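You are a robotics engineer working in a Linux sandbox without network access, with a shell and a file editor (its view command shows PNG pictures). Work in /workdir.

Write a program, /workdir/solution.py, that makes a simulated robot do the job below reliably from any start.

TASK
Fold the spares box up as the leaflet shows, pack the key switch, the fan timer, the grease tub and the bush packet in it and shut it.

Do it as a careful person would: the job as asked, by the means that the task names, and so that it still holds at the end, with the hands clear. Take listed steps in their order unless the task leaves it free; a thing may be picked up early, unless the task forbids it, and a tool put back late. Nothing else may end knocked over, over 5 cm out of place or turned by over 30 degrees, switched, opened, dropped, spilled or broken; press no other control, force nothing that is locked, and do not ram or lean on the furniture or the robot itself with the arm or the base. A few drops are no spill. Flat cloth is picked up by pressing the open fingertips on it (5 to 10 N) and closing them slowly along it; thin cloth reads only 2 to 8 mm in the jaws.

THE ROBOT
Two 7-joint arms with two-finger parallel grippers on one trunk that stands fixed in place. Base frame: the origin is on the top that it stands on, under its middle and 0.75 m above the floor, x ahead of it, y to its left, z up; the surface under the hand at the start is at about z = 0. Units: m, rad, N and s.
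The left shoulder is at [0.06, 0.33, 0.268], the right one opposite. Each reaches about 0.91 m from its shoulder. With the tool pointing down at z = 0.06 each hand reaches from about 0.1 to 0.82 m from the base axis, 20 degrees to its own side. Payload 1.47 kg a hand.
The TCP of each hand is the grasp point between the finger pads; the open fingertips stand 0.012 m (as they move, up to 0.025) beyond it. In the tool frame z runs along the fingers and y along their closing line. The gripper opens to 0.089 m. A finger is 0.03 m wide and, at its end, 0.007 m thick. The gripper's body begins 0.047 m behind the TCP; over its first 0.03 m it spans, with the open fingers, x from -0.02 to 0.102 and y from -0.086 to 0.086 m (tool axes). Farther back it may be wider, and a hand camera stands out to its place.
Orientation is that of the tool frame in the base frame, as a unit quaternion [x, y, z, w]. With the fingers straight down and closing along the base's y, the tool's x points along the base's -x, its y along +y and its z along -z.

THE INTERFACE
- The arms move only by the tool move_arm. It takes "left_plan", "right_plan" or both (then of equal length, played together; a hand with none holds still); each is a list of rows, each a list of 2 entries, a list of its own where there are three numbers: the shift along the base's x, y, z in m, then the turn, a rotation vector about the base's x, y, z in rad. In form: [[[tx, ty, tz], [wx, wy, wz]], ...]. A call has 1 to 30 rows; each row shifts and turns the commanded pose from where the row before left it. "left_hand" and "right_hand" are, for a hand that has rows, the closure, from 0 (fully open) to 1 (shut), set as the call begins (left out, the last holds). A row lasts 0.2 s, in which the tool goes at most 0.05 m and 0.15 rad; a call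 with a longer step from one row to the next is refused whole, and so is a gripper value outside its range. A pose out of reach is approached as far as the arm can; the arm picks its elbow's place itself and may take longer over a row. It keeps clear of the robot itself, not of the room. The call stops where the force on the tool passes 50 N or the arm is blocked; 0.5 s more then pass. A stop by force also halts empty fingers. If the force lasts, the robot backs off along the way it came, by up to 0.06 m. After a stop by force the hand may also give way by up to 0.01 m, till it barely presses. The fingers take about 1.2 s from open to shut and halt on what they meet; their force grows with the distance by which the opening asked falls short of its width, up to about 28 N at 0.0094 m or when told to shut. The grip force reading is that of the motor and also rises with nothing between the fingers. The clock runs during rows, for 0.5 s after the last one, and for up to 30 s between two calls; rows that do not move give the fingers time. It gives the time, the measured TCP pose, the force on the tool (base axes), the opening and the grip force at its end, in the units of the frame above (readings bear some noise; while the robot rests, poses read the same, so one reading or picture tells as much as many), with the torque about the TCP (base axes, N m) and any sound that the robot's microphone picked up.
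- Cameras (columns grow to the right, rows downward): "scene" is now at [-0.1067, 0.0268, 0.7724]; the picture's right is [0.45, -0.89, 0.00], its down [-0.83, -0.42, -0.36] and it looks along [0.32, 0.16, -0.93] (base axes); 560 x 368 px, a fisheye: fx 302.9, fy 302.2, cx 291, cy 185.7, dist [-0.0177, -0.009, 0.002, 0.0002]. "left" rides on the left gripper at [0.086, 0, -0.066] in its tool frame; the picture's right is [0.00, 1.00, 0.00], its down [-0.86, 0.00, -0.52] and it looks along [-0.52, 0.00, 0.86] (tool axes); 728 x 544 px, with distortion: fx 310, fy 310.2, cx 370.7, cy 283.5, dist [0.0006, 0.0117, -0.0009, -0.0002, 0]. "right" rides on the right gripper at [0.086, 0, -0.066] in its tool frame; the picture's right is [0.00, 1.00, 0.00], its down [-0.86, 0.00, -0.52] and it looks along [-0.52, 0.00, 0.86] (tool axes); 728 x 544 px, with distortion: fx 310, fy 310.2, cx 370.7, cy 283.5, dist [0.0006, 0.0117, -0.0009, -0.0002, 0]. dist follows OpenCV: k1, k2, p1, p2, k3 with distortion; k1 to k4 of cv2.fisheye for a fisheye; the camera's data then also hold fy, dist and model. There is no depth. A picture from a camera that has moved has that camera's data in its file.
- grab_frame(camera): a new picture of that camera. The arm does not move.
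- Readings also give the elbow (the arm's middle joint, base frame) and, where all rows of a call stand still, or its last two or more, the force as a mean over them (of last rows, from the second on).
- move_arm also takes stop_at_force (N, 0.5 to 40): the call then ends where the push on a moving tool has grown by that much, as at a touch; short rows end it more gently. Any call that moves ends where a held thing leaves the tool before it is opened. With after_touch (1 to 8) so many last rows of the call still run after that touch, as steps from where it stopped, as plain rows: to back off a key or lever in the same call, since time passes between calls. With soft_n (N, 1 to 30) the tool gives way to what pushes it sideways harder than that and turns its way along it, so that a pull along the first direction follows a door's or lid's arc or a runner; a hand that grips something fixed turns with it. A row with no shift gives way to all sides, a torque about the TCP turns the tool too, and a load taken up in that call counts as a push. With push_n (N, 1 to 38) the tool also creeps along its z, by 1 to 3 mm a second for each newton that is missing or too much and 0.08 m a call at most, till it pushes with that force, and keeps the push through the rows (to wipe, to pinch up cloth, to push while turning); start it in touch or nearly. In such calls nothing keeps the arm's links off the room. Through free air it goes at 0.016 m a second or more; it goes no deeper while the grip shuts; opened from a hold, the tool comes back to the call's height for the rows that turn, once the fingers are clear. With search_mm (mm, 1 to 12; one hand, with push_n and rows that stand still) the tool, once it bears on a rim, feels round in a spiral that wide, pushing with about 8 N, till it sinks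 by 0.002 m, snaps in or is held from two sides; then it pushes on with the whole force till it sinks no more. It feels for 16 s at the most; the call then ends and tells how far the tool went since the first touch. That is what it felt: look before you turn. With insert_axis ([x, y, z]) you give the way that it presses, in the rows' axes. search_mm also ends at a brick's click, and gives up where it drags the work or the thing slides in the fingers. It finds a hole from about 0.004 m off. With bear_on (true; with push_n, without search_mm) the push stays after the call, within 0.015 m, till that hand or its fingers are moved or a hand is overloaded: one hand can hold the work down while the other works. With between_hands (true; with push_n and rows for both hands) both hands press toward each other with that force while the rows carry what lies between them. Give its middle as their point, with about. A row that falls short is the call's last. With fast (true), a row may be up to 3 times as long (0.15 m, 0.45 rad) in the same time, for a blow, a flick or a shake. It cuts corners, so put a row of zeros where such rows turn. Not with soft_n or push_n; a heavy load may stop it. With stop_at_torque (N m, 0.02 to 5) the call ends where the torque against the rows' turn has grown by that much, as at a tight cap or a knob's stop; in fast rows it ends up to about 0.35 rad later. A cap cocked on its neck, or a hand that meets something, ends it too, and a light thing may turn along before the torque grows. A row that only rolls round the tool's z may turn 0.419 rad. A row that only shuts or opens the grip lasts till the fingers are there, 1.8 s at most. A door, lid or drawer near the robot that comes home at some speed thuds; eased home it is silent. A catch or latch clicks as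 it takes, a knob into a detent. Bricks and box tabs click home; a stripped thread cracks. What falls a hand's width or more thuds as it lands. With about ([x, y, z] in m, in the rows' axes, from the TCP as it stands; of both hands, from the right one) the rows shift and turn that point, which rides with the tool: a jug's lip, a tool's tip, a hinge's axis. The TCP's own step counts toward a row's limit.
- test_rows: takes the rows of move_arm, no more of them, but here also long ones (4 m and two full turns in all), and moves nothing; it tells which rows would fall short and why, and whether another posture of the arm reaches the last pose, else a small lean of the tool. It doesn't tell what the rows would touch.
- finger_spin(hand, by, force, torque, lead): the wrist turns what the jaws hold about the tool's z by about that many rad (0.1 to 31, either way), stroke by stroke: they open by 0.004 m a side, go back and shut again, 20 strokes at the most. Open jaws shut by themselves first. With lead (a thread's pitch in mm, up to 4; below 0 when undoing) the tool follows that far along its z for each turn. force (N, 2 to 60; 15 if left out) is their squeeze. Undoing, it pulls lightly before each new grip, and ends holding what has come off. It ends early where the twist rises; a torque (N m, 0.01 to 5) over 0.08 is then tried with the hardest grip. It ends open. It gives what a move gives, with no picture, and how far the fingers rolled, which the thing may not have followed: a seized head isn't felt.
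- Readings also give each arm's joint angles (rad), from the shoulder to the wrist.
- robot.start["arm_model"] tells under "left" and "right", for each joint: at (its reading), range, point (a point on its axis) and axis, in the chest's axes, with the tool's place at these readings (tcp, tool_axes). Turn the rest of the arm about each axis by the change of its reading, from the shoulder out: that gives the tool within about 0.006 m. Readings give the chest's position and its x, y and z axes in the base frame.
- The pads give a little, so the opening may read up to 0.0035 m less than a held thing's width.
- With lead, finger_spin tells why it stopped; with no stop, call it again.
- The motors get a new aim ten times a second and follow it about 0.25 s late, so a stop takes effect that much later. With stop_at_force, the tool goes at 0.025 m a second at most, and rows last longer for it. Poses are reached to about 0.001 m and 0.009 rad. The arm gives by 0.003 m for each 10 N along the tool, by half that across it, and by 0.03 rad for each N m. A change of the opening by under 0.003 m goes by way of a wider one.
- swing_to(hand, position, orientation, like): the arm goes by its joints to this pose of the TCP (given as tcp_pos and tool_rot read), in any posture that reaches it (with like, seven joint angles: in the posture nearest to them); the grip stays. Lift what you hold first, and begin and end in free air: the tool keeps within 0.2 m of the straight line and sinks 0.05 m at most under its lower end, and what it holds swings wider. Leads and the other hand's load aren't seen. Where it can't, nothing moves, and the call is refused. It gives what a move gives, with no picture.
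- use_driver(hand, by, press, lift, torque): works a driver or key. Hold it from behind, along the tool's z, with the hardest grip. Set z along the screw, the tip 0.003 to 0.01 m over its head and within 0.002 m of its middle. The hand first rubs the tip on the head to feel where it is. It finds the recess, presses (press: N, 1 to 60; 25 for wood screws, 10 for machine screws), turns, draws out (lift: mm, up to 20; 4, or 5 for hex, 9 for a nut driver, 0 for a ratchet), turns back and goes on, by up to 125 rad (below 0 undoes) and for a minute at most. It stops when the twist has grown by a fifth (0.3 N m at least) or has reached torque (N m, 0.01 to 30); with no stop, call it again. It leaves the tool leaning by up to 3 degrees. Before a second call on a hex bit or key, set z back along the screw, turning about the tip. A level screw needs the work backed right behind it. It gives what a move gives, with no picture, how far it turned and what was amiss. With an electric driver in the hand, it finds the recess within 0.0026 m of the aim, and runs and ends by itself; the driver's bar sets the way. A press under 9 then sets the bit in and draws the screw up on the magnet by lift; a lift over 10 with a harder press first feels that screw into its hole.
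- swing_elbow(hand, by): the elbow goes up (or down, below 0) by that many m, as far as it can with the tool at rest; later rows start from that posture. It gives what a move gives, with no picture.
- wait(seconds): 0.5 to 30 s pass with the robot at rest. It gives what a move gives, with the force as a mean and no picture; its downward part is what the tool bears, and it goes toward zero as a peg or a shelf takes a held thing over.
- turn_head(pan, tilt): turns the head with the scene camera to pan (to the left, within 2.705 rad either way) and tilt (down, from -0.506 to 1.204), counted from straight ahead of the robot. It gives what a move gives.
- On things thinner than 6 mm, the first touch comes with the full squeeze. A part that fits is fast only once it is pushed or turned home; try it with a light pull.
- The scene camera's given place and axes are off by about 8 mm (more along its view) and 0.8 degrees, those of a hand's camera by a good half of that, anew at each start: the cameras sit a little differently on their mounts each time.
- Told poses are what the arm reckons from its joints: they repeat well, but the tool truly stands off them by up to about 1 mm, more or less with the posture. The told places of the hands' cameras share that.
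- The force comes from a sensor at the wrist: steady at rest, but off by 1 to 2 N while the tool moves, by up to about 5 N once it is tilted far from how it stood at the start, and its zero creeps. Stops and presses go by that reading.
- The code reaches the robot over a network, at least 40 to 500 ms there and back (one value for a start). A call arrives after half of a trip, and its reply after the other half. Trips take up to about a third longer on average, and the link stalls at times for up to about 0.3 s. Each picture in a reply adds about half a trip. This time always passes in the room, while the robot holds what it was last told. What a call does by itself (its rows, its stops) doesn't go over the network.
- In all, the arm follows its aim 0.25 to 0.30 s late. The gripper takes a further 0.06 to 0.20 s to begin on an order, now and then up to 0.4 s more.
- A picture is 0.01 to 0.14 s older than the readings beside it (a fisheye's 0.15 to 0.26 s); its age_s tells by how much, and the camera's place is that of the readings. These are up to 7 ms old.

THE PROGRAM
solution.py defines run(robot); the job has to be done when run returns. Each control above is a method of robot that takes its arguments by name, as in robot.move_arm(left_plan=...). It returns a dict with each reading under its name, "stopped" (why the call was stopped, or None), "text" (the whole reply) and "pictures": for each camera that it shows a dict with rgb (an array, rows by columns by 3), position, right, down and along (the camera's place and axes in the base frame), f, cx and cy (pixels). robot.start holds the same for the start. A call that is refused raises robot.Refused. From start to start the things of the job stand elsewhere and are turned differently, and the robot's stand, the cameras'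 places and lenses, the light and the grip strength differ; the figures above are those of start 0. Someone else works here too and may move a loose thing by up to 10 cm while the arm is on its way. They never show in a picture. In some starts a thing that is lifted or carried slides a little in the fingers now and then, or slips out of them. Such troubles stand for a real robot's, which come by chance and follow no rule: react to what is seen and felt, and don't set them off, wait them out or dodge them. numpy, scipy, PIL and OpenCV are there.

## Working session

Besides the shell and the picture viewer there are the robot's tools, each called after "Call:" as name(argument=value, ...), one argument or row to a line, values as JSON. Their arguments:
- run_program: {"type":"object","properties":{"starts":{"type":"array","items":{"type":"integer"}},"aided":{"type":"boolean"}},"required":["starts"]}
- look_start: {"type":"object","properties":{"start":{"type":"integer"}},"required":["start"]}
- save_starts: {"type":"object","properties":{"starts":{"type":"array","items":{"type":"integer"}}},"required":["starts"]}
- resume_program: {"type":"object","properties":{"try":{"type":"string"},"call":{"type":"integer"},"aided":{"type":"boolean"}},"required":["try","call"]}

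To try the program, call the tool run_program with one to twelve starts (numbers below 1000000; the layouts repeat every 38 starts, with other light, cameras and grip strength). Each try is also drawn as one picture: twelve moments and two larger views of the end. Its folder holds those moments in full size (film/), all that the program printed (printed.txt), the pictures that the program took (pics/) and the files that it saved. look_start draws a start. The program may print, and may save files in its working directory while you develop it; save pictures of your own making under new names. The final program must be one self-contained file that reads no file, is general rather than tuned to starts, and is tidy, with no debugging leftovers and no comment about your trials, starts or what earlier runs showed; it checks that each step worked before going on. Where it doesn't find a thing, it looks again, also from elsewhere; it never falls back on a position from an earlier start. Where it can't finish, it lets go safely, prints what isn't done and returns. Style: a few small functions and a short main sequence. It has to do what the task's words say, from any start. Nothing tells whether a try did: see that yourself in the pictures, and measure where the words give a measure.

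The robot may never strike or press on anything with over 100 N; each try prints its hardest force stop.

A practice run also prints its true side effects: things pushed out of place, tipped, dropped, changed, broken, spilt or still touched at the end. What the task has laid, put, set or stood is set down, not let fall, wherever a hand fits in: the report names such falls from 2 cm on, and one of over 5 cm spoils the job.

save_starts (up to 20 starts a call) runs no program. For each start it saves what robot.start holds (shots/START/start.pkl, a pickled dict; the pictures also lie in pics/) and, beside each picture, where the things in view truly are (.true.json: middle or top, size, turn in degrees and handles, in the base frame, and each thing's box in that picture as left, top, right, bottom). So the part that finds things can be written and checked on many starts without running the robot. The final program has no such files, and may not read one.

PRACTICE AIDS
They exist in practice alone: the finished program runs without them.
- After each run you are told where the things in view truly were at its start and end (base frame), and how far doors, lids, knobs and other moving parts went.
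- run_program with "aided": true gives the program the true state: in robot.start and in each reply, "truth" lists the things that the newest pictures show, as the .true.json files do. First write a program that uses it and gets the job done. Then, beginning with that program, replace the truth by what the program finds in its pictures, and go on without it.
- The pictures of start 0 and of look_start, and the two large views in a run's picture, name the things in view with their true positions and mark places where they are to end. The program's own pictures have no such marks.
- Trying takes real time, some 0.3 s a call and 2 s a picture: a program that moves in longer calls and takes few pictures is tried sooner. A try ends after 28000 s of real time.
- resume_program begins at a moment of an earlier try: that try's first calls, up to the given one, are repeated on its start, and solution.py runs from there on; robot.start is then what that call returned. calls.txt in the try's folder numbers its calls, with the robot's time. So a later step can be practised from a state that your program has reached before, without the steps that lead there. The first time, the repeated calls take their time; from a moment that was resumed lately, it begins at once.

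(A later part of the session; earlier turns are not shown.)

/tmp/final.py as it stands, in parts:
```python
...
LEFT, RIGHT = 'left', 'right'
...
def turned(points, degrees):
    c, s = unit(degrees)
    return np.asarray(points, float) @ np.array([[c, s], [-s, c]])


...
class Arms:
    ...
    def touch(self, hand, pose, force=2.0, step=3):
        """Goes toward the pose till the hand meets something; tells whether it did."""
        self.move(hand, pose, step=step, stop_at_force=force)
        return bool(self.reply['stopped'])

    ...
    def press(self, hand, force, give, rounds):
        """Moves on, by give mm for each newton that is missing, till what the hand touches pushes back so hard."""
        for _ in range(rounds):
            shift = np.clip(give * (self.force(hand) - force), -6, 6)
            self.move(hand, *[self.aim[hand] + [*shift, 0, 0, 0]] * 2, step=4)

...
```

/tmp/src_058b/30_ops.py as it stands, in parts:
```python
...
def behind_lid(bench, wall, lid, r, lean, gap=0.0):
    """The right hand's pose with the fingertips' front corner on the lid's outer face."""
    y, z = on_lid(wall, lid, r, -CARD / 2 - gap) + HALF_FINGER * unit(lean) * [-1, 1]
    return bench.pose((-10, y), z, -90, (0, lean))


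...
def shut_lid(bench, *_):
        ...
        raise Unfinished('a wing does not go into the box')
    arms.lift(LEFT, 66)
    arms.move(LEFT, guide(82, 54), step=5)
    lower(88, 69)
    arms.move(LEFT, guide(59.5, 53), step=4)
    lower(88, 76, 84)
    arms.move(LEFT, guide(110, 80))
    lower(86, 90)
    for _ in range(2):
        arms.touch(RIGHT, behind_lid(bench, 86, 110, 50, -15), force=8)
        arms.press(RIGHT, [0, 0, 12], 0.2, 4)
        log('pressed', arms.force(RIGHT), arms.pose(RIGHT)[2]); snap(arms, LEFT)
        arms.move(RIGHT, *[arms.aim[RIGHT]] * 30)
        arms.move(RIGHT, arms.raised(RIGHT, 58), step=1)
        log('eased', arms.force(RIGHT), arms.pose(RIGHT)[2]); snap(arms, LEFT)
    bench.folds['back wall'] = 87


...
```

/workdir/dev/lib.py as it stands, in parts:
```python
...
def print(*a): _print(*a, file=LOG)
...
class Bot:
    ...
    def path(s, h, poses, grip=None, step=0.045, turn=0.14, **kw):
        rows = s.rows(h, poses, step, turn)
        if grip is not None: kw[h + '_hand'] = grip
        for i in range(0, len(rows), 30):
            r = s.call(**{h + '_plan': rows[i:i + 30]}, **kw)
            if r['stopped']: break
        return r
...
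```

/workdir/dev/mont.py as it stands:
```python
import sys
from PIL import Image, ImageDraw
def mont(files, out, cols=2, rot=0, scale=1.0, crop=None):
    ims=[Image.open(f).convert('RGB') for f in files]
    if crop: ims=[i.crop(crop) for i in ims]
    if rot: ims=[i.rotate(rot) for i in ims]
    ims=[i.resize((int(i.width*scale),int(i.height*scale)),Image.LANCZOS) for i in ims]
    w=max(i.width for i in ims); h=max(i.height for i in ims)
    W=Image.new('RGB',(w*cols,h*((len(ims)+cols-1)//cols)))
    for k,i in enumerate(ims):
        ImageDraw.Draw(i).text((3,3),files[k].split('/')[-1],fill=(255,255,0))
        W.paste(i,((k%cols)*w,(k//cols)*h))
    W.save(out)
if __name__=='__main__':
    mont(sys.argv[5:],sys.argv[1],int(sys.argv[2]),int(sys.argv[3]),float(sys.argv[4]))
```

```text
truly, at the start (base frame, m): spares box middle [0.215, 0.132, 0.002], turned -38.0 degrees; key switch middle [0.157, 0.625, 0.022], turned -109.0 degrees; spares box inside top [0.216, 0.133, 0.003], turned -38.0 degrees; fan timer middle [0.247, 0.609, 0.024], turned -109.0 degrees; grease tub middle [0.22, 0.518, 0.022], turned -109.0 degrees; bush packet middle [0.129, 0.532, 0.019], turned -19.0 degrees; spares tray middle [0.192, 0.575, 0.007], turned -109.0 degrees; rim cap middle [0.442, 0.025, 0.645], turned -90.0 degrees; rim cap middle [0.442, 0.07, 0.645], turned -90.0 degrees; spares box right side middle [0.301, 0.064, 0.002], turned to 0.0 degrees (shut 90.0, open 0.0); rim cap middle [0.442, -0.02, 0.645], turned -90.0 degrees; spares box right front ear middle [0.241, -0.012, 0.002], turned to -0.0 degrees (shut 90.0, open 0.0); spares box right back ear middle [0.359, 0.138, 0.002], turned to 0.0 degrees (shut 90.0, open 0.0); fan vane middle [0.442, 0.14, 0.655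], turned 0.0 degrees; hub cap middle [0.44, -0.085, 0.649], turned -90.0 degrees; spares box front wall middle [0.157, 0.058, 0.002], turned to -0.0 degrees (shut 90.0, open 0.0)
truly, at the end (base frame, m): spares box inside top [0.344, 0.184, 0.003], turned 180.0 degrees; spares box wall top middle [0.344, 0.255, 0.047], turned to 86.8 degrees (shut 90.0, open 0.0); spares box lid middle [0.344, 0.18, 0.043], turned to 94.7 degrees (shut 90.0, open 0.0); spares box inner wall middle [0.344, 0.251, 0.025], turned to 92.3 degrees (shut 90.0, open 0.0); spares box front wall middle [0.344, 0.258, 0.024], turned to 89.4 degrees (shut 90.0, open 0.0); spares box lid flap middle [0.344, 0.246, 0.022], turned to 85.1 degrees (shut 90.0, open 0.0); spares box back wall middle [0.343, 0.114, 0.024], turned to 88.0 degrees (shut 90.0, open 0.0); spares box right lid wing middle [0.261, 0.182, 0.026], turned to 87.6 degrees (shut 90.0, open 0.0); spares box left lid wing middle [0.427, 0.181, 0.026], turned to 87.6 degrees (shut 90.0, open 0.0); spares box right side middle [0.257, 0.187, 0.024], turned to 89.6 degrees (shut 90.0, open 0.0); spares box left side middle [0.431, 0.186, 0.024], turned to 89.6 degrees (shut 90.0, open 0.0); box leaflet middle [0.577, 0.193, 0.133], turned -96.0 degrees; blue work shorts middle [0.39, -0.255, 0.029], its own corners (two of the hem, then the upper outer ends) [[0.356, -0.301, 0.002], [0.452, -0.29, 0.001], [0.458, -0.296, 0.035], [0.391, -0.342, 0.001]], the middle of its top edge [0.479, -0.244, 0.055], 24% lying open; rim cap middle [0.442, 0.025, 0.645], turned -90.0 degrees; rim cap middle [0.442, 0.07, 0.645], turned -90.0 degrees; rim cap middle [0.442, -0.02, 0.645], turned -90.0 degrees
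truly, parts that move: spares box right side turns from 90 (shut) to 0 (open) degrees: 0 at the start, 0 to 145.8 on the way, 89.6 at the end; spares box right front ear turns from 90 (shut) to 0 (open) degrees: -0 at the start, -27.1 to 159.6 on the way, 89.6 at the end; spares box right back ear turns from 90 (shut) to 0 (open) degrees: 0 at the start, -27.1 to 150.3 on the way, 89.9 at the end; spares box front wall turns from 90 (shut) to 0 (open) degrees: -0 at the start, -0.1 to 91.6 on the way, 89.4 at the end; spares box back wall turns from 90 (shut) to 0 (open) degrees: -0 at the start, -0.7 to 90.8 on the way, 88 at the end; spares box wall top turns from 90 (shut) to 0 (open) degrees: -0 at the start, -0 to 97.6 on the way, 86.8 at the end; spares box right lid wing turns from 90 (shut) to 0 (open) degrees: 0 at the start, -0.1 to 149.6 on the way, 87.6 at the end; spares box inner wall turns from 90 (shut) to 0 (open) degrees: 0 at the start, 0 to 109 on the way, 92.3 at the end

start 884: the program ran to its end; ended at 1159 s after 511 calls; force stops 0; side effects: none; picture: runs/060_start884/film.png
truly, at the start (base frame, m): spares box middle [0.173, -0.137, 0.002], turned -145.0 degrees; key switch middle [0.261, 0.188, 0.022], turned -56.0 degrees; spares box inside top [0.174, -0.138, 0.003], turned -145.0 degrees; fan timer middle [0.327, 0.251, 0.024], turned -56.0 degrees; grease tub middle [0.385, 0.175, 0.022], turned -56.0 degrees; bush packet middle [0.32, 0.11, 0.019], turned 34.0 degrees; box leaflet middle [0.607, -0.132, 0.133], turned -87.0 degrees; spares box left back ear middle [0.316, -0.151, 0.002], turned to 0.0 degrees (shut 90.0, open 0.0); spares box left lid wing middle [0.361, -0.232, 0.002], turned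 to 0.0 degrees (shut 90.0, open 0.0); spares tray middle [0.322, 0.187, 0.007], turned -56.0 degrees; spares box left side middle [0.263, -0.074, 0.002], turned to 0.0 degrees (shut 90.0, open 0.0); spares box lid middle [0.278, -0.287, 0.002], turned to 0.0 degrees (shut 90.0, open 0.0); spares box back wall middle [0.227, -0.214, 0.002], turned to -0.0 degrees (shut 90.0, open 0.0); rim cap middle [0.442, 0.28, 0.645], turned -90.0 degrees; spares box left front ear middle [0.207, 0.005, 0.002], turned to -0.0 degrees (shut 90.0, open 0.0); rim cap middle [0.442, 0.235, 0.645], turned -90.0 degrees
truly, at the end (base frame, m): spares box inside top [0.359, -0.041, 0.003], turned 180.0 degrees; spares box wall top middle [0.36, 0.03, 0.047], turned to 85.2 degrees (shut 90.0, open 0.0); spares box lid middle [0.359, -0.046, 0.043], turned to 95.4 degrees (shut 90.0, open 0.0); spares box inner wall middle [0.36, 0.026, 0.025], turned to 93.8 degrees (shut 90.0, open 0.0); spares box front wall middle [0.36, 0.033, 0.024], turned to 89.4 degrees (shut 90.0, open 0.0); spares box lid flap middle [0.36, 0.021, 0.022], turned to 84.2 degrees (shut 90.0, open 0.0); spares box back wall middle [0.359, -0.112, 0.024], turned to 87.4 degrees (shut 90.0, open 0.0); spares box right lid wing middle [0.277, -0.043, 0.026], turned to 87.6 degrees (shut 90.0, open 0.0); spares box left lid wing middle [0.442, -0.045, 0.026], turned to 87.6 degrees (shut 90.0, open 0.0); spares box right side middle [0.273, -0.038, 0.024], turned to 89.7 degrees (shut 90.0, open 0.0); spares box left side middle [0.446, -0.039, 0.024], turned to 89.7 degrees (shut 90.0, open 0.0); spares tray middle [0.322, 0.187, 0.007], turned -56.0 degrees; box leaflet middle [0.607, -0.132, 0.133], turned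 -87.0 degrees; rim cap middle [0.442, -0.23, 0.645], turned -90.0 degrees; rim cap middle [0.442, -0.275, 0.645], turned -90.0 degrees; fan vane middle [0.442, -0.16, 0.655], turned 0.0 degrees
truly, parts that move: spares box left back ear turns from 90 (shut) to 0 (open) degrees: 0 at the start, -28.8 to 168.4 on the way, 89.4 at the end; spares box left lid wing turns from 90 (shut) to 0 (open) degrees: 0 at the start, 0 to 147.8 on the way, 87.6 at the end; spares box left side turns from 90 (shut) to 0 (open) degrees: 0 at the start, 0 to 147 on the way, 89.7 at the end; spares box lid turns from 90 (shut) to 0 (open) degrees: 0 at the start, -0.3 to 95.4 on the way, 95.4 at the end; spares box back wall turns from 90 (shut) to 0 (open) degrees: -0 at the start, -0.2 to 90.8 on the way, 87.4 at the end; spares box left front ear turns from 90 (shut) to 0 (open) degrees: -0 at the start, -28.8 to 167.9 on the way, 89.6 at the end; spares box front wall turns from 90 (shut) to 0 (open) degrees: -0 at the start, -0 to 91.5 on the way, 89.4 at the end; spares box wall top turns from 90 (shut) to 0 (open) degrees: -0 at the start, -0.1 to 97.1 on the way, 85.2 at the end

start 949: the program ran to its end; ended at 1129 s after 565 calls; force stops 0; side effects: none; picture: runs/060_start949/film.png
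truly, at the start (base frame, m): spares box middle [0.174, 0.121, 0.002], turned -30.0 degrees; key switch middle [0.153, 0.602, 0.022], turned -47.0 degrees; spares box inside top [0.175, 0.122, 0.003], turned -30.0 degrees; fan timer middle [0.208, 0.674, 0.024], turned -47.0 degrees; grease tub middle [0.277, 0.608, 0.022], turned -47.0 degrees; bush packet middle [0.223, 0.534, 0.019], turned 43.0 degrees; spares box right side middle [0.269, 0.067, 0.002], turned to 0.0 degrees (shut 90.0, open 0.0); rim cap middle [0.442, 0.07, 0.645], turned -90.0 degrees; rim cap middle [0.442, 0.025, 0.645], turned -90.0 degrees; spares tray middle [0.213, 0.61, 0.007], turned -47.0 degrees; spares box right back ear middle [0.315, 0.149, 0.002], turned to 0.0 degrees (shut 90.0, open 0.0); rim cap middle [0.442, -0.02, 0.645], turned -90.0 degrees; spares box right front ear middle [0.221, -0.017, 0.002], turned to -0.0 degrees (shut 90.0, open 0.0); fan vane middle [0.442, 0.14, 0.655], turned 0.0 degrees; hub cap middle [0.44, -0.085, 0.649], turned -90.0 degrees; spares box back wall middle [0.221, 0.203, 0.002], turned to -0.0 degrees (shut 90.0, open 0.0)
truly, at the end (base frame, m): spares box inside top [0.356, 0.193, 0.003], turned 179.0 degrees; spares box wall top middle [0.357, 0.263, 0.047], turned to 87.1 degrees (shut 90.0, open 0.0); spares box lid middle [0.356, 0.188, 0.043], turned to 95.1 degrees (shut 90.0, open 0.0); spares box inner wall middle [0.357, 0.259, 0.025], turned to 92.0 degrees (shut 90.0, open 0.0); spares box front wall middle [0.357, 0.267, 0.024], turned to 89.4 degrees (shut 90.0, open 0.0); spares box lid flap middle [0.357, 0.255, 0.022], turned to 84.5 degrees (shut 90.0, open 0.0); spares box back wall middle [0.354, 0.122, 0.024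], turned to 87.7 degrees (shut 90.0, open 0.0); spares box left lid wing middle [0.438, 0.188, 0.026], turned to 87.6 degrees (shut 90.0, open 0.0); spares box right lid wing middle [0.273, 0.192, 0.026], turned to 87.6 degrees (shut 90.0, open 0.0); spares box left side middle [0.442, 0.193, 0.024], turned to 89.8 degrees (shut 90.0, open 0.0); spares box right side middle [0.269, 0.196, 0.024], turned to 89.7 degrees (shut 90.0, open 0.0); box leaflet middle [0.581, 0.243, 0.133], turned -81.0 degrees; blue work shorts middle [0.39, -0.255, 0.029], its own corners (two of the hem, then the upper outer ends) [[0.356, -0.301, 0.002], [0.452, -0.29, 0.001], [0.458, -0.296, 0.035], [0.391, -0.342, 0.001]], the middle of its top edge [0.479, -0.243, 0.055], 24% lying open; rim cap middle [0.442, 0.025, 0.645], turned -90.0 degrees; rim cap middle [0.442, 0.07, 0.645], turned -90.0 degrees; rim cap middle [0.442, -0.02, 0.645], turned -90.0 degrees
truly, parts that move: spares box right side turns from 90 (shut) to 0 (open) degrees: 0 at the start, 0 to 144 on the way, 89.7 at the end; spares box right back ear turns from 90 (shut) to 0 (open) degrees: 0 at the start, -22.3 to 150.7 on the way, 89.4 at the end; spares box right front ear turns from 90 (shut) to 0 (open) degrees: -0 at the start, -22.3 to 157.6 on the way, 89.6 at the end; spares box back wall turns from 90 (shut) to 0 (open) degrees: -0 at the start, -0.7 to 90.7 on the way, 87.7 at the end; spares box right lid wing turns from 90 (shut) to 0 (open) degrees: 0 at the start, -0.2 to 147.5 on the way, 87.6 at the end; spares box front wall turns from 90 (shut) to 0 (open) degrees: -0 at the start, -0 to 91.1 on the way, 89.4 at the end; spares box wall top turns from 90 (shut) to 0 (open) degrees: -0 at the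 start, -0.1 to 97.9 on the way, 87.1 at the end; spares box inner wall turns from 90 (shut) to 0 (open) degrees: 0 at the start, 0 to 108.6 on the way, 92 at the end
```

```bash
cd /workdir; fs=""; gs=""; for d in runs/060_*; do n=${d##*start}; f=$(ls $d/pics/*_left.png | tail -2 | head -1); cp $f /tmp/m/p_$n.png; fs="$fs /tmp/m/p_$n.png"; f=$(ls $d/pics/*_left.png | tail -1); cp $f /tmp/m/e_$n.png; gs="$gs /tmp/m/e_$n.png"; cat $d/printed.txt; done; python3 - <<E
import sys; sys.path.insert(0,'dev')
from mont import mont
mont("$fs".split(),'/tmp/m/pre.png',6,0,1.0,(220,130,520,400))
mont("$gs".split(),'/tmp/m/end.png',6,0,1.0,(220,130,520,400))
from PIL import Image
a,b=Image.open('/tmp/m/pre.png'),Image.open('/tmp/m/end.png'); W=Image.new('RGB',(a.width,a.height*2)); W.paste(a,(0,0)); W.paste(b,(0,a.height)); W.save('/tmp/m/both.png')
E
ls runs/060_start685/film; tail -42 runs/060_start685/calls.txt | awk '{printf "%s %s %s | ", $1,$2,$4}'
```

```text
00_0s.png
01_30s.png
02_70s.png
03_109s.png
04_164s.png
05_235s.png
06_300s.png
07_422s.png
08_585s.png
09_726s.png
10_849s.png
11_971s.png
499 903.6 move_arm | 500 905.4 swing_to | 501 906.7 swing_to | 502 906.8 grab_frame | 503 907.0 grab_frame | 504 910.5 move_arm | 505 911.4 move_arm | 506 912.5 move_arm | 507 913.5 move_arm | 508 914.6 move_arm | 509 915.7 move_arm | 510 916.9 move_arm | 511 918.2 move_arm | 512 920.1 move_arm | 513 923.3 move_arm | 514 925.6 move_arm | 515 927.9 move_arm | 516 928.7 move_arm | 517 930.4 move_arm | 518 931.5 move_arm | 519 933.3 move_arm | 520 934.8 move_arm | 521 935.9 move_arm | 522 936.7 move_arm | 523 938.1 move_arm | 524 939.2 move_arm | 525 940.2 move_arm | 526 941.3 move_arm | 527 942.4 move_arm | 528 949.0 move_arm | 529 951.9 move_arm | 530 953.7 move_arm | 531 954.8 move_arm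 | 532 955.8 move_arm | 533 956.9 move_arm | 534 957.9 move_arm | 535 964.6 move_arm | 536 967.7 move_arm | 537 970.2 move_arm | 538 971.0 move_arm | 539 971.1 grab_frame | 540 971.4 grab_frame | 
```

View /tmp/m/both.png

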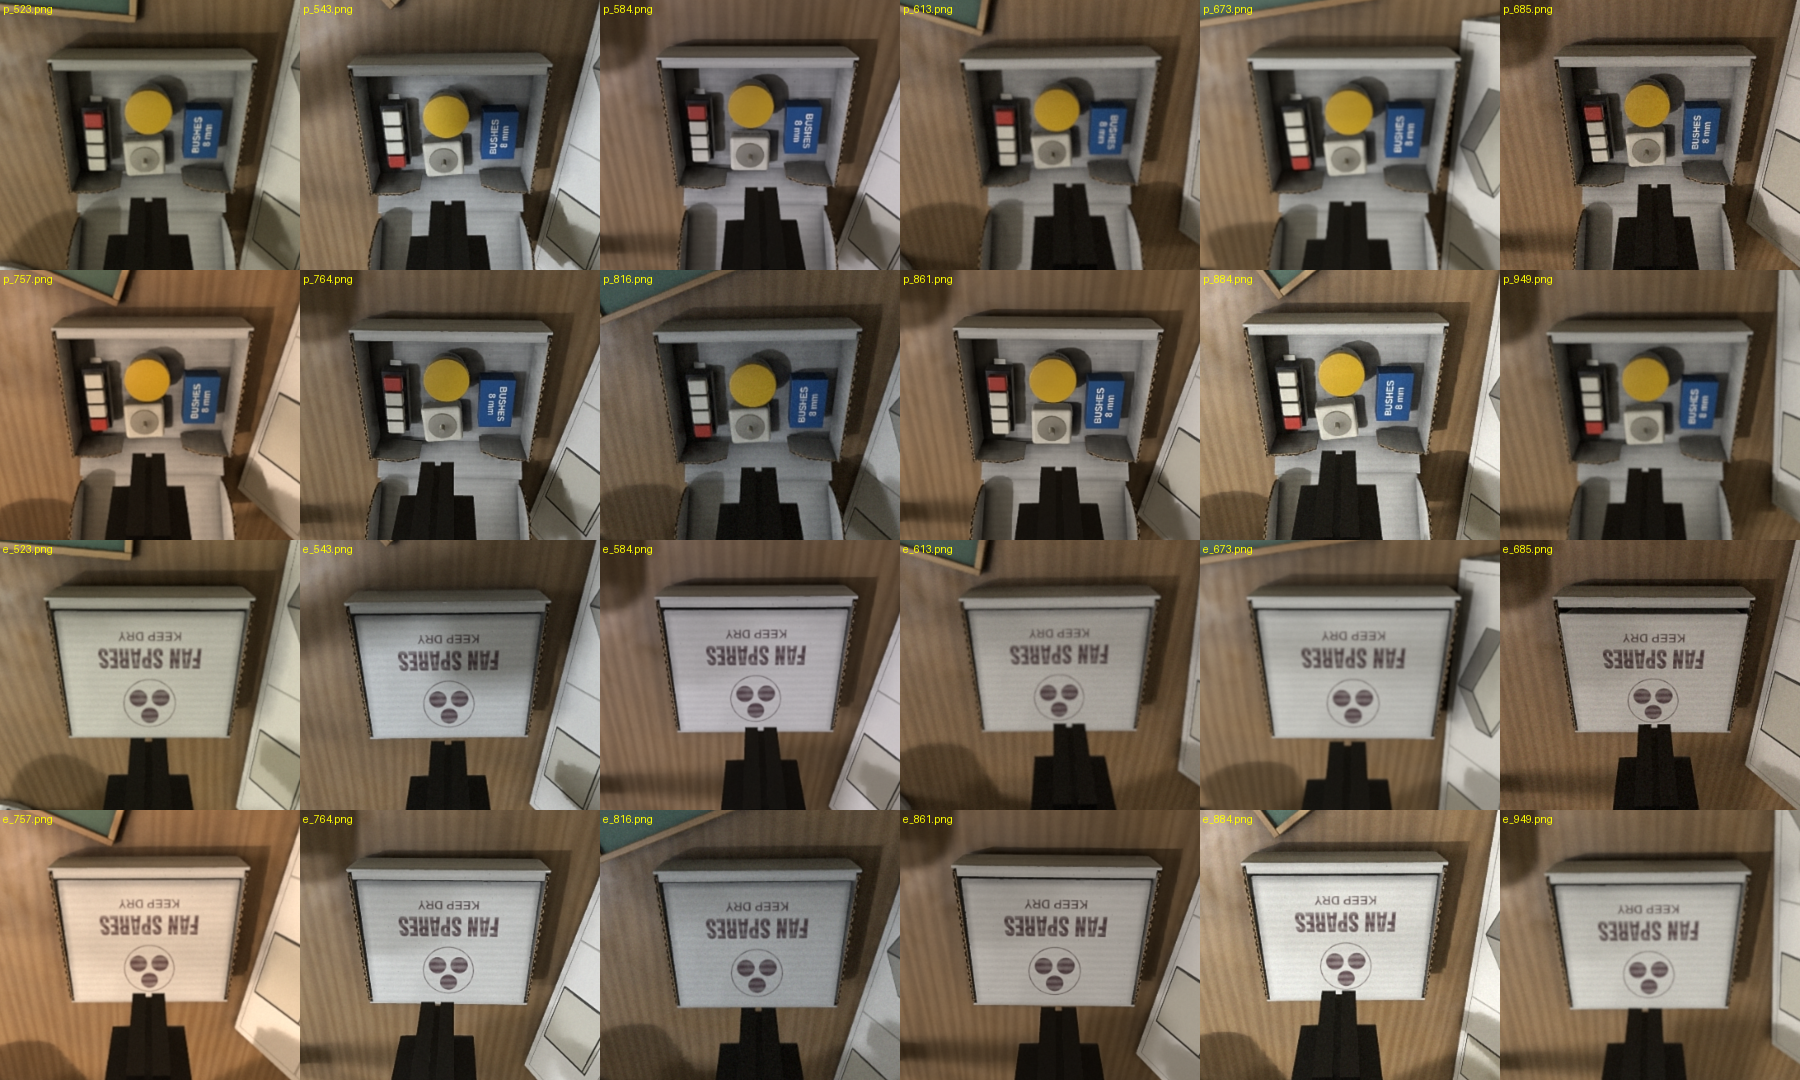

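View /workdir/runs/060_start685/film.png

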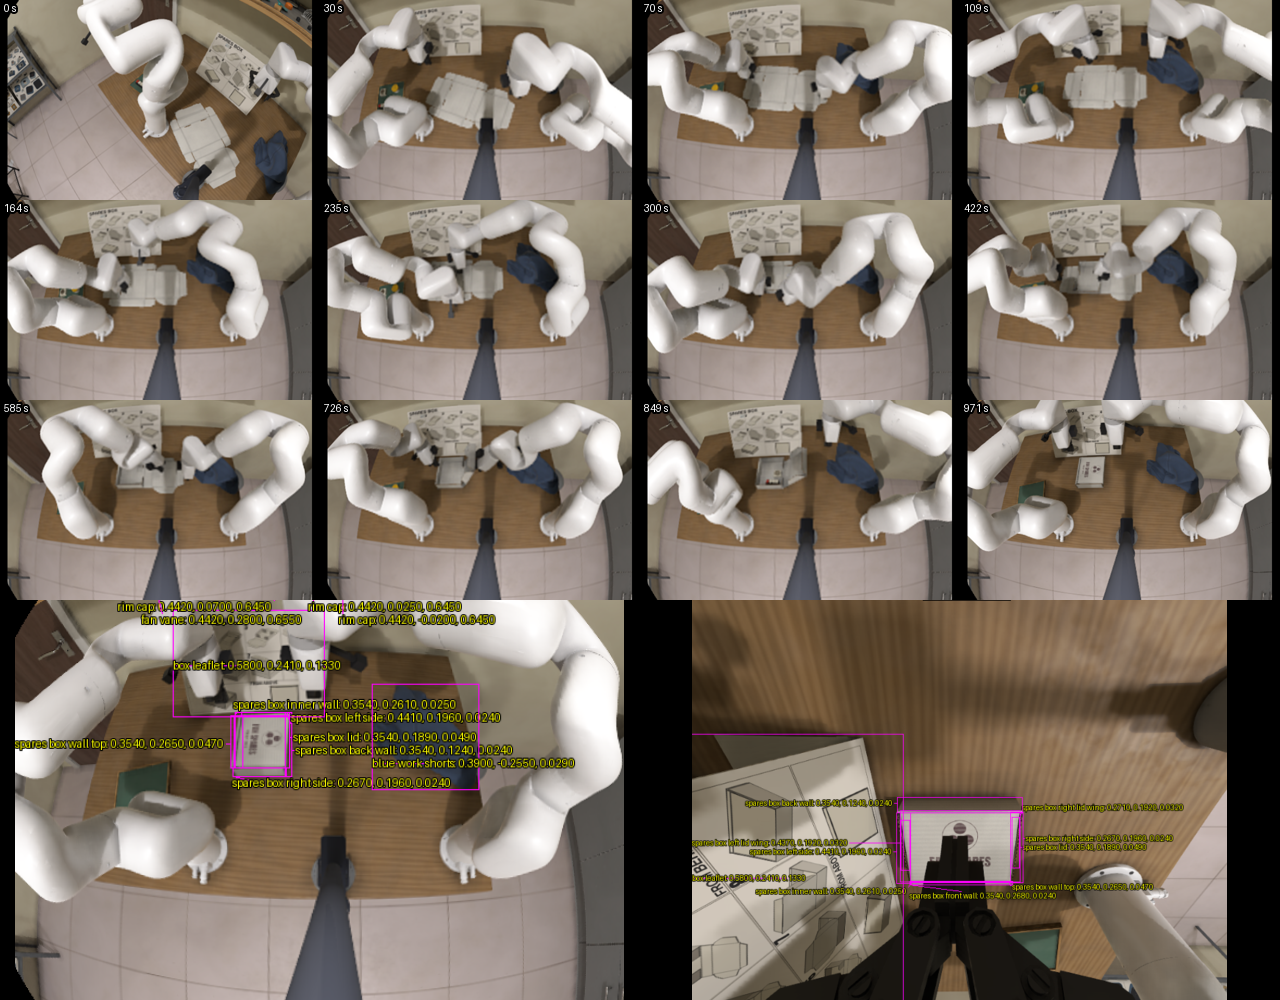

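```bash
cd /workdir; python3 - <<'E'
import json,re,numpy as np
np.set_printoptions(precision=1,suppress=True,linewidth=200)
for d in ('058_start186','058_start286','058_start294','058_start409'):
    c0=int(re.findall(r'\[(\d+)\] lower 90',open(f'runs/{d}/log.txt').read())[-1]); print(d)
    for l in open(f'runs/{d}/raw.txt'):
        r=json.loads(l)
        if c0<=r['call']<c0+20:
            T={t['name']:t for t in r.get('truth') or []}
            if r['name']=='grab_frame': print('      ',{k[11:]:T[k]['now'] for k in T if k[11:] in('lid','back wall','lid flap','right lid wing')})
            elif d=='058_start294' or 'stop_at_force' in r['opts']: print(r['call'],np.array(r['right_tcp_pos'])*1e3,np.array(r['right_contact_force']))
E
```

```text
058_start186
       {'lid': 89.6, 'back wall': 90.7, 'right lid wing': 89.6, 'lid flap': 90.8}
594 [346.1 -71.8  74.8] [-0.1  0.   4.4]
       {'lid': 92.0, 'back wall': 90.6, 'right lid wing': 89.6}
       {'lid': 92.7, 'back wall': 88.0, 'right lid wing': 89.6}
603 [345.5 -72.3  74.3] [0.  0.7 1.8]
       {'lid': 94.2, 'back wall': 88.7, 'right lid wing': 89.5}
       {'lid': 94.7, 'back wall': 87.9, 'right lid wing': 89.5}
058_start286
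       {'lid': 88.1, 'back wall': 90.1, 'right lid wing': 87.4, 'lid flap': 91.8}
520 [341.7 148.2  74.6] [-0.3 -0.6  2. ]
       {'lid': 91.9, 'back wall': 90.5, 'right lid wing': 87.6}
       {'lid': 92.2, 'back wall': 87.3, 'right lid wing': 87.5, 'lid flap': 87.2}
529 [341.2 148.3  74.6] [0.2 0.5 1.1]
       {'lid': 94.2, 'back wall': 88.6, 'right lid wing': 87.6}
       {'lid': 95.0, 'back wall': 87.7, 'right lid wing': 87.6}
058_start294
549 [344.4 152.1  75.3] [-1.   0.   7.3]
       {'lid': 88.5, 'back wall': 90.6, 'right lid wing': 87.4, 'lid flap': 91.7}
551 [344.6 151.   75.5] [-0.1 -1.5  3.8]
552 [344.6 151.1  75.5] [-0.1  0.   4.9]
553 [344.6 151.2  75.2] [-1.  -0.5  7.2]
554 [344.6 151.3  75.1] [ 0.5 -0.4  7.7]
555 [344.5 151.4  74.5] [ 0.4 -0.8  8.5]
       {'lid': 91.9, 'back wall': 89.2, 'right lid wing': 87.5}
557 [344.5 151.5  74.5] [ 0.3 -0.5  8.4]
558 [343.6 150.6  81.1] [ 0.1 -0.3  0. ]
       {'lid': 92.1, 'back wall': 89.0, 'right lid wing': 87.5}
560 [344.4 150.4  75.1] [ 0.1 -1.   1.4]
561 [344.4 150.1  75.1] [-0.1 -0.2  3.6]
562 [344.5 150.9  74.7] [-1.  -1.4  6.4]
563 [344.4 150.7  74.6] [0.2 0.1 7.4]
564 [344.2 151.2  74.3] [-0.6 -1.4  8.7]
       {'lid': 91.9, 'back wall': 89.9, 'right lid wing': 87.6}
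566 [344.3 151.4  74.3] [-0.2 -0.9  8.4]
567 [344.3 149.6  80.8] [ 0.1 -0.1  0.3]
       {'lid': 92.6, 'back wall': 89.0, 'right lid wing': 87.6}
058_start409
       {'lid': 89.3, 'back wall': 90.1, 'right lid wing': 87.4, 'lid flap': 90.8}
587 [ 321.7 -121.4   74.4] [-0.2 -1.8  3.9]
       {'lid': 93.8, 'back wall': 88.5, 'right lid wing': 87.6}
       {'lid': 94.3, 'back wall': 87.8, 'right lid wing': 87.6}
596 [ 320.6 -122.8   74.3] [ 0.5 -1.2  1.5]
       {'lid': 94.9, 'back wall': 87.9, 'right lid wing': 87.6}
       {'lid': 95.0, 'back wall': 87.8, 'right lid wing': 87.6}
```

```bash
cd /workdir; cp -r src /tmp/src_060; python3 - <<'E'
p='src/30_ops.py'; s=open(p).read()
s=s.replace('''    for _ in range(2):
        arms.touch(RIGHT, behind_lid(bench, 86, 110, 50, -15), force=8)
        arms.press(RIGHT, [0, 0, 12], 0.2, 4)
''','''    seat_lid(bench)


def seat_lid(bench):
    """Presses the lid home, drawing it back a little so that the back wall doesn't lift it as it settles."""
    arms = bench.arms
    for pull in (2.5, 1):
        arms.touch(RIGHT, behind_lid(bench, 86, 110, 50, -15), force=8)
        arms.press(RIGHT, [*turned((0, pull), bench.box[2]), 12], 0.2, 4)
''')
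open(p,'w').write(s)
E
python3 dev/final.py; diff /tmp/final_060.py solution.py; cp solution.py /tmp/final_061.py; sed -n '/^def shut_lid/,/^def attempt/p' solution.py
```

```text
undefined set() unused set()
1340 lines; longest 120
1116c1116,1122
<     for _ in range(2):
---
>     seat_lid(bench)
> 
> 
> def seat_lid(bench):
>     """Presses the lid home, drawing it back a little so that the back wall doesn't lift it as it settles."""
>     arms = bench.arms
>     for pull in (2.5, 1):
1118c1124
<         arms.press(RIGHT, [0, 0, 12], 0.2, 4)
---
>         arms.press(RIGHT, [*turned((0, pull), bench.box[2]), 12], 0.2, 4)
def shut_lid(bench, *_):
    """Lowers the lid with one hand while the other steadies the box and then guides the tuck in."""
    arms = bench.arms

    def lower(wall, *angles):
        arms.move(RIGHT, *[behind_lid(bench, wall, a, 50, -15) for a in angles], step=5)

    def guide(y, z):
        return bench.pose((30, y + HALF_FINGER), z, 90, (5, 5))

    push_upright(bench)
    lower(90, 35, 48, 58)
    if arms.force(RIGHT)[2] > 10:
        raise Unfinished('a wing does not go into the box')
    arms.lift(LEFT, 66)
    arms.move(LEFT, guide(82, 54), step=5)
    lower(88, 69)
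    arms.move(LEFT, guide(59.5, 53), step=4)
    lower(88, 76, 84)
    arms.move(LEFT, guide(110, 80))
    lower(86, 90)
    seat_lid(bench)


def seat_lid(bench):
    """Presses the lid home, drawing it back a little so that the back wall doesn't lift it as it settles."""
    arms = bench.arms
    for pull in (2.5, 1):
        arms.touch(RIGHT, behind_lid(bench, 86, 110, 50, -15), force=8)
        arms.press(RIGHT, [*turned((0, pull), bench.box[2]), 12], 0.2, 4)
        arms.move(RIGHT, *[arms.aim[RIGHT]] * 30)
        arms.move(RIGHT, arms.raised(RIGHT, 58), step=1)
    bench.folds['back wall'] = 87


def attempt(bench, action, *details):
```

Call:
run_program(
  starts=[685,1001,1043,1084,1123,1168,1207,1219,1269,1315,1360,1402],
)

```text
start 685: the program ran to its end; ended at 1015 s after 570 calls; force stops 0; side effects: none; picture: runs/061_start685/film.png
truly, at the start (base frame, m): spares box middle [0.203, 0.147, 0.002], turned 160.0 degrees; key switch middle [0.154, 0.594, 0.022], turned -81.0 degrees; spares box inside top [0.203, 0.145, 0.003], turned 160.0 degrees; fan timer middle [0.241, 0.622, 0.024], turned -81.0 degrees; grease tub middle [0.26, 0.529, 0.022], turned -81.0 degrees; bush packet middle [0.173, 0.499, 0.019], turned 9.0 degrees; box leaflet middle [0.58, 0.241, 0.133], turned -90.0 degrees; spares box left side middle [0.306, 0.11, 0.002], turned to 0.0 degrees (shut 90.0, open 0.0); spares box left front ear middle [0.339, 0.201, 0.002], turned to -0.0 degrees (shut 90.0, open 0.0); spares box left back ear middle [0.275, 0.022, 0.002], turned to 0.0 degrees (shut 90.0, open 0.0); spares box left lid wing middle [0.234, -0.062, 0.002], turned to 0.0 degrees (shut 90.0, open 0.0); spares tray middle [0.209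, 0.567, 0.007], turned -81.0 degrees; spares box front wall middle [0.235, 0.235, 0.002], turned to -0.0 degrees (shut 90.0, open 0.0); spares box back wall middle [0.172, 0.058, 0.002], turned to -0.0 degrees (shut 90.0, open 0.0); spares box wall top middle [0.244, 0.26, 0.002], turned to -0.0 degrees (shut 90.0, open 0.0); blue work shorts middle [0.39, -0.255, 0.029], its own corners (two of the hem, then the upper outer ends) [[0.356, -0.301, 0.002], [0.452, -0.29, 0.001], [0.458, -0.296, 0.035], [0.391, -0.342, 0.001]], the middle of its top edge [0.479, -0.244, 0.055], 24% lying open
truly, at the end (base frame, m): spares box inside top [0.354, 0.193, 0.003], turned 179.0 degrees; spares box wall top middle [0.355, 0.263, 0.047], turned to 86.8 degrees (shut 90.0, open 0.0); spares box lid middle [0.354, 0.188, 0.045], turned to 93.6 degrees (shut 90.0, open 0.0); spares box inner wall middle [0.355, 0.259, 0.025], turned to 92.3 degrees (shut 90.0, open 0.0); spares box lid flap middle [0.355, 0.255, 0.024], turned to 86.2 degrees (shut 90.0, open 0.0); spares box front wall middle [0.355, 0.266, 0.024], turned to 89.4 degrees (shut 90.0, open 0.0); spares box back wall middle [0.354, 0.122, 0.024], turned to 88.1 degrees (shut 90.0, open 0.0); spares box right lid wing middle [0.272, 0.191, 0.028], turned to 87.6 degrees (shut 90.0, open 0.0); spares box left lid wing middle [0.437, 0.189, 0.028], turned to 87.6 degrees (shut 90.0, open 0.0); spares box right side middle [0.268, 0.195, 0.024], turned to 89.4 degrees (shut 90.0, open 0.0); spares box left side middle [0.441, 0.193, 0.024], turned to 89.5 degrees (shut 90.0, open 0.0); box leaflet middle [0.58, 0.241, 0.133], turned -90.0 degrees; blue work shorts middle [0.39, -0.255, 0.029], its own corners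 (two of the hem, then the upper outer ends) [[0.356, -0.301, 0.002], [0.452, -0.29, 0.001], [0.458, -0.295, 0.035], [0.391, -0.342, 0.001]], the middle of its top edge [0.479, -0.243, 0.055], 24% lying open; rim cap middle [0.442, 0.025, 0.645], turned -90.0 degrees; rim cap middle [0.442, 0.07, 0.645], turned -90.0 degrees; rim cap middle [0.442, -0.02, 0.645], turned -90.0 degrees
truly, parts that move: spares box left side turns from 90 (shut) to 0 (open) degrees: 0 at the start, 0 to 146.6 on the way, 89.5 at the end; spares box left front ear turns from 90 (shut) to 0 (open) degrees: -0 at the start, -27.9 to 171.5 on the way, 89.6 at the end; spares box left back ear turns from 90 (shut) to 0 (open) degrees: 0 at the start, -27.9 to 167.2 on the way, 90.5 at the end; spares box left lid wing turns from 90 (shut) to 0 (open) degrees: 0 at the start, 0 to 149.5 on the way, 87.6 at the end; spares box front wall turns from 90 (shut) to 0 (open) degrees: -0 at the start, -0 to 92.3 on the way, 89.4 at the end; spares box back wall turns from 90 (shut) to 0 (open) degrees: -0 at the start, -0.7 to 90.7 on the way, 88.1 at the end; spares box wall top turns from 90 (shut) to 0 (open) degrees: -0 at the start, -0.2 to 98.3 on the way, 86.8 at the end; spares box lid turns from 90 (shut) to 0 (open) degrees: 0 at the start, -0.2 to 93.6 on the way, 93.6 at the end

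start 1001: the program ran to its end; ended at 954 s after 514 calls; force stops 0; side effects: none; picture: runs/061_start1001/film.png
truly, at the start (base frame, m): spares box middle [0.207, 0.224, 0.002], turned -176.0 degrees; key switch middle [0.314, 0.584, 0.022], turned 129.0 degrees; spares box inside top [0.208, 0.222, 0.003], turned -176.0 degrees; fan timer middle [0.253, 0.516, 0.024], turned 129.0 degrees; grease tub middle [0.19, 0.587, 0.022], turned 129.0 degrees; bush packet middle [0.249, 0.657, 0.019], turned -141.0 degrees; box leaflet middle [0.584, 0.1, 0.133], turned -82.0 degrees; spares box left lid wing middle [0.319, 0.045, 0.002], turned to 0.0 degrees (shut 90.0, open 0.0); spares box left back ear middle [0.323, 0.138, 0.002], turned to 0.0 degrees (shut 90.0, open 0.0); spares box lid middle [0.221, 0.041, 0.002], turned to 0.0 degrees (shut 90.0, open 0.0); spares box lid flap middle [0.227, -0.043, 0.002], turned to 0.0 degrees (shut 90.0, open 0.0); spares tray middle [0.253, 0.58, 0.007], turned 129.0 degrees; blue work shorts middle [0.39, -0.255, 0.029], its own corners (two of the hem, then the upper outer ends) [[0.356, -0.301, 0.002], [0.452, -0.29, 0.001], [0.458, -0.296, 0.035], [0.391, -0.342, 0.001]], the middle of its top edge [0.479, -0.244, 0.055], 24% lying open; spares box left side middle [0.316, 0.232, 0.002], turned to 0.0 degrees (shut 90.0, open 0.0); spares box back wall middle [0.214, 0.13, 0.002], turned to -0.0 degrees (shut 90.0, open 0.0); rim cap middle [0.442, 0.025, 0.645], turned -90.0 degrees
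truly, at the end (base frame, m): spares box inside top [0.357, 0.199, 0.003], turned 180.0 degrees; spares box wall top middle [0.357, 0.269, 0.047], turned to 86.4 degrees (shut 90.0, open 0.0); spares box lid middle [0.357, 0.194, 0.044], turned to 94.2 degrees (shut 90.0, open 0.0); spares box inner wall middle [0.357, 0.265, 0.025], turned to 92.6 degrees (shut 90.0, open 0.0); spares box front wall middle [0.357, 0.272, 0.024], turned to 89.4 degrees (shut 90.0, open 0.0); spares box lid flap middle [0.357, 0.261, 0.023], turned to 85.6 degrees (shut 90.0, open 0.0); spares box back wall middle [0.357, 0.128, 0.024], turned to 88.2 degrees (shut 90.0, open 0.0); spares box right lid wing middle [0.274, 0.196, 0.027], turned to 87.6 degrees (shut 90.0, open 0.0); spares box left lid wing middle [0.44, 0.196, 0.027], turned to 87.6 degrees (shut 90.0, open 0.0); spares box right side middle [0.27, 0.2, 0.024], turned to 89.5 degrees (shut 90.0, open 0.0); spares box left side middle [0.443, 0.2, 0.024], turned to 89.7 degrees (shut 90.0, open 0.0); box leaflet middle [0.584, 0.1, 0.133], turned -82.0 degrees; blue work shorts middle [0.39, -0.255, 0.029], its own corners (two of the hem, then the upper outer ends) [[0.356, -0.301, 0.002], [0.452, -0.29, 0.001], [0.458, -0.296, 0.035], [0.391, -0.342, 0.001]], the middle of its top edge [0.479, -0.243, 0.055], 24% lying open; rim cap middle [0.442, 0.025, 0.645], turned -90.0 degrees; rim cap middle [0.442, 0.07, 0.645], turned -90.0 degrees; rim cap middle [0.442, -0.02, 0.645], turned -90.0 degrees
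truly, parts that move: spares box left lid wing turns from 90 (shut) to 0 (open) degrees: 0 at the start, -0.1 to 149.5 on the way, 87.6 at the end; spares box left back ear turns from 90 (shut) to 0 (open) degrees: 0 at the start, -27.9 to 170 on the way, 92.8 at the end; spares box lid turns from 90 (shut) to 0 (open) degrees: 0 at the start, -0.1 to 94.2 on the way, 94.2 at the end; spares box lid flap turns from 90 (shut) to 0 (open) degrees: 0 at the start, 0 to 134.8 on the way, 85.6 at the end; spares box left side turns from 90 (shut) to 0 (open) degrees: 0 at the start, -0.1 to 146.6 on the way, 89.7 at the end; spares box back wall turns from 90 (shut) to 0 (open) degrees: -0 at the start, -0.7 to 90.8 on the way, 88.2 at the end; spares box right lid wing turns from 90 (shut) to 0 (open) degrees: 0 at the start, 0 to 146.2 on the way, 87.6 at the end; spares box right back ear turns from 90 (shut) to 0 (open) degrees: 0 at the start, -23.4 to 150.2 on the way, 89.4 at the end

start 1043: the program ran to its end; ended at 1044 s after 585 calls; force stops 0; side effects: none; picture: runs/061_start1043/film.png
truly, at the start (base frame, m): spares box middle [0.187, 0.155, 0.002], turned -110.0 degrees; key switch middle [0.152, 0.638, 0.022], turned -86.0 degrees; spares box inside top [0.188, 0.154, 0.003], turned -110.0 degrees; fan timer middle [0.24, 0.66, 0.024], turned -86.0 degrees; grease tub middle [0.252, 0.566, 0.022], turned -86.0 degrees; bush packet middle [0.164, 0.542, 0.019], turned 4.0 degrees; spares box lid middle [0.359, 0.093, 0.002], turned to 0.0 degrees (shut 90.0, open 0.0); spares box right lid wing middle [0.328, -0.001, 0.002], turned to 0.0 degrees (shut 90.0, open 0.0); spares box back wall middle [0.275, 0.123,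 0.002], turned to -0.0 degrees (shut 90.0, open 0.0); spares box right back ear middle [0.238, 0.021, 0.002], turned to 0.0 degrees (shut 90.0, open 0.0); rim cap middle [0.442, 0.07, 0.645], turned -90.0 degrees; rim cap middle [0.442, 0.025, 0.645], turned -90.0 degrees; spares tray middle [0.204, 0.607, 0.007], turned -86.0 degrees; spares box lid flap middle [0.438, 0.064, 0.002], turned to 0.0 degrees (shut 90.0, open 0.0); rim cap middle [0.442, -0.02, 0.645], turned -90.0 degrees; spares box left lid wing middle [0.395, 0.185, 0.002], turned to 0.0 degrees (shut 90.0, open 0.0)
truly, at the end (base frame, m): spares box middle [0.352, 0.199, 0.002], turned -180.0 degrees; key switch middle [0.294, 0.185, 0.017], turned -93.0 degrees; spares box inside top [0.352, 0.197, 0.003], turned -180.0 degrees; fan timer middle [0.344, 0.162, 0.019], turned -84.0 degrees; grease tub middle [0.4, 0.361, 0.014], turned -175.0 degrees; bush packet middle [0.4, 0.192, 0.014], turned 90.0 degrees; spares box lid flap middle [0.354, 0.014, 0.144], turned to 78.0 degrees (shut 90.0, open 0.0); spares box lid middle [0.353, 0.049, 0.081], turned to 5.0 degrees (shut 90.0, open 0.0); spares box left lid wing middle [0.436, 0.06, 0.094], turned to 86.3 degrees (shut 90.0, open 0.0); spares box right lid wing middle [0.27, 0.059, 0.094], turned to 86.8 degrees (shut 90.0, open 0.0); spares box wall top middle [0.352, 0.267, 0.047], turned to 87.9 degrees (shut 90.0, open 0.0); spares box inner wall middle [0.352, 0.264, 0.025], turned to 91.2 degrees (shut 90.0, open 0.0); spares box front wall middle [0.352, 0.271, 0.024], turned to 89.3 degrees (shut 90.0, open 0.0); spares box right front ear middle [0.293, 0.267, 0.024], turned to 89.6 degrees (shut 90.0, open 0.0); spares box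 left front ear middle [0.41, 0.268, 0.024], turned to 89.6 degrees (shut 90.0, open 0.0); spares box back wall middle [0.353, 0.111, 0.017], turned to 42.4 degrees (shut 90.0, open 0.0)
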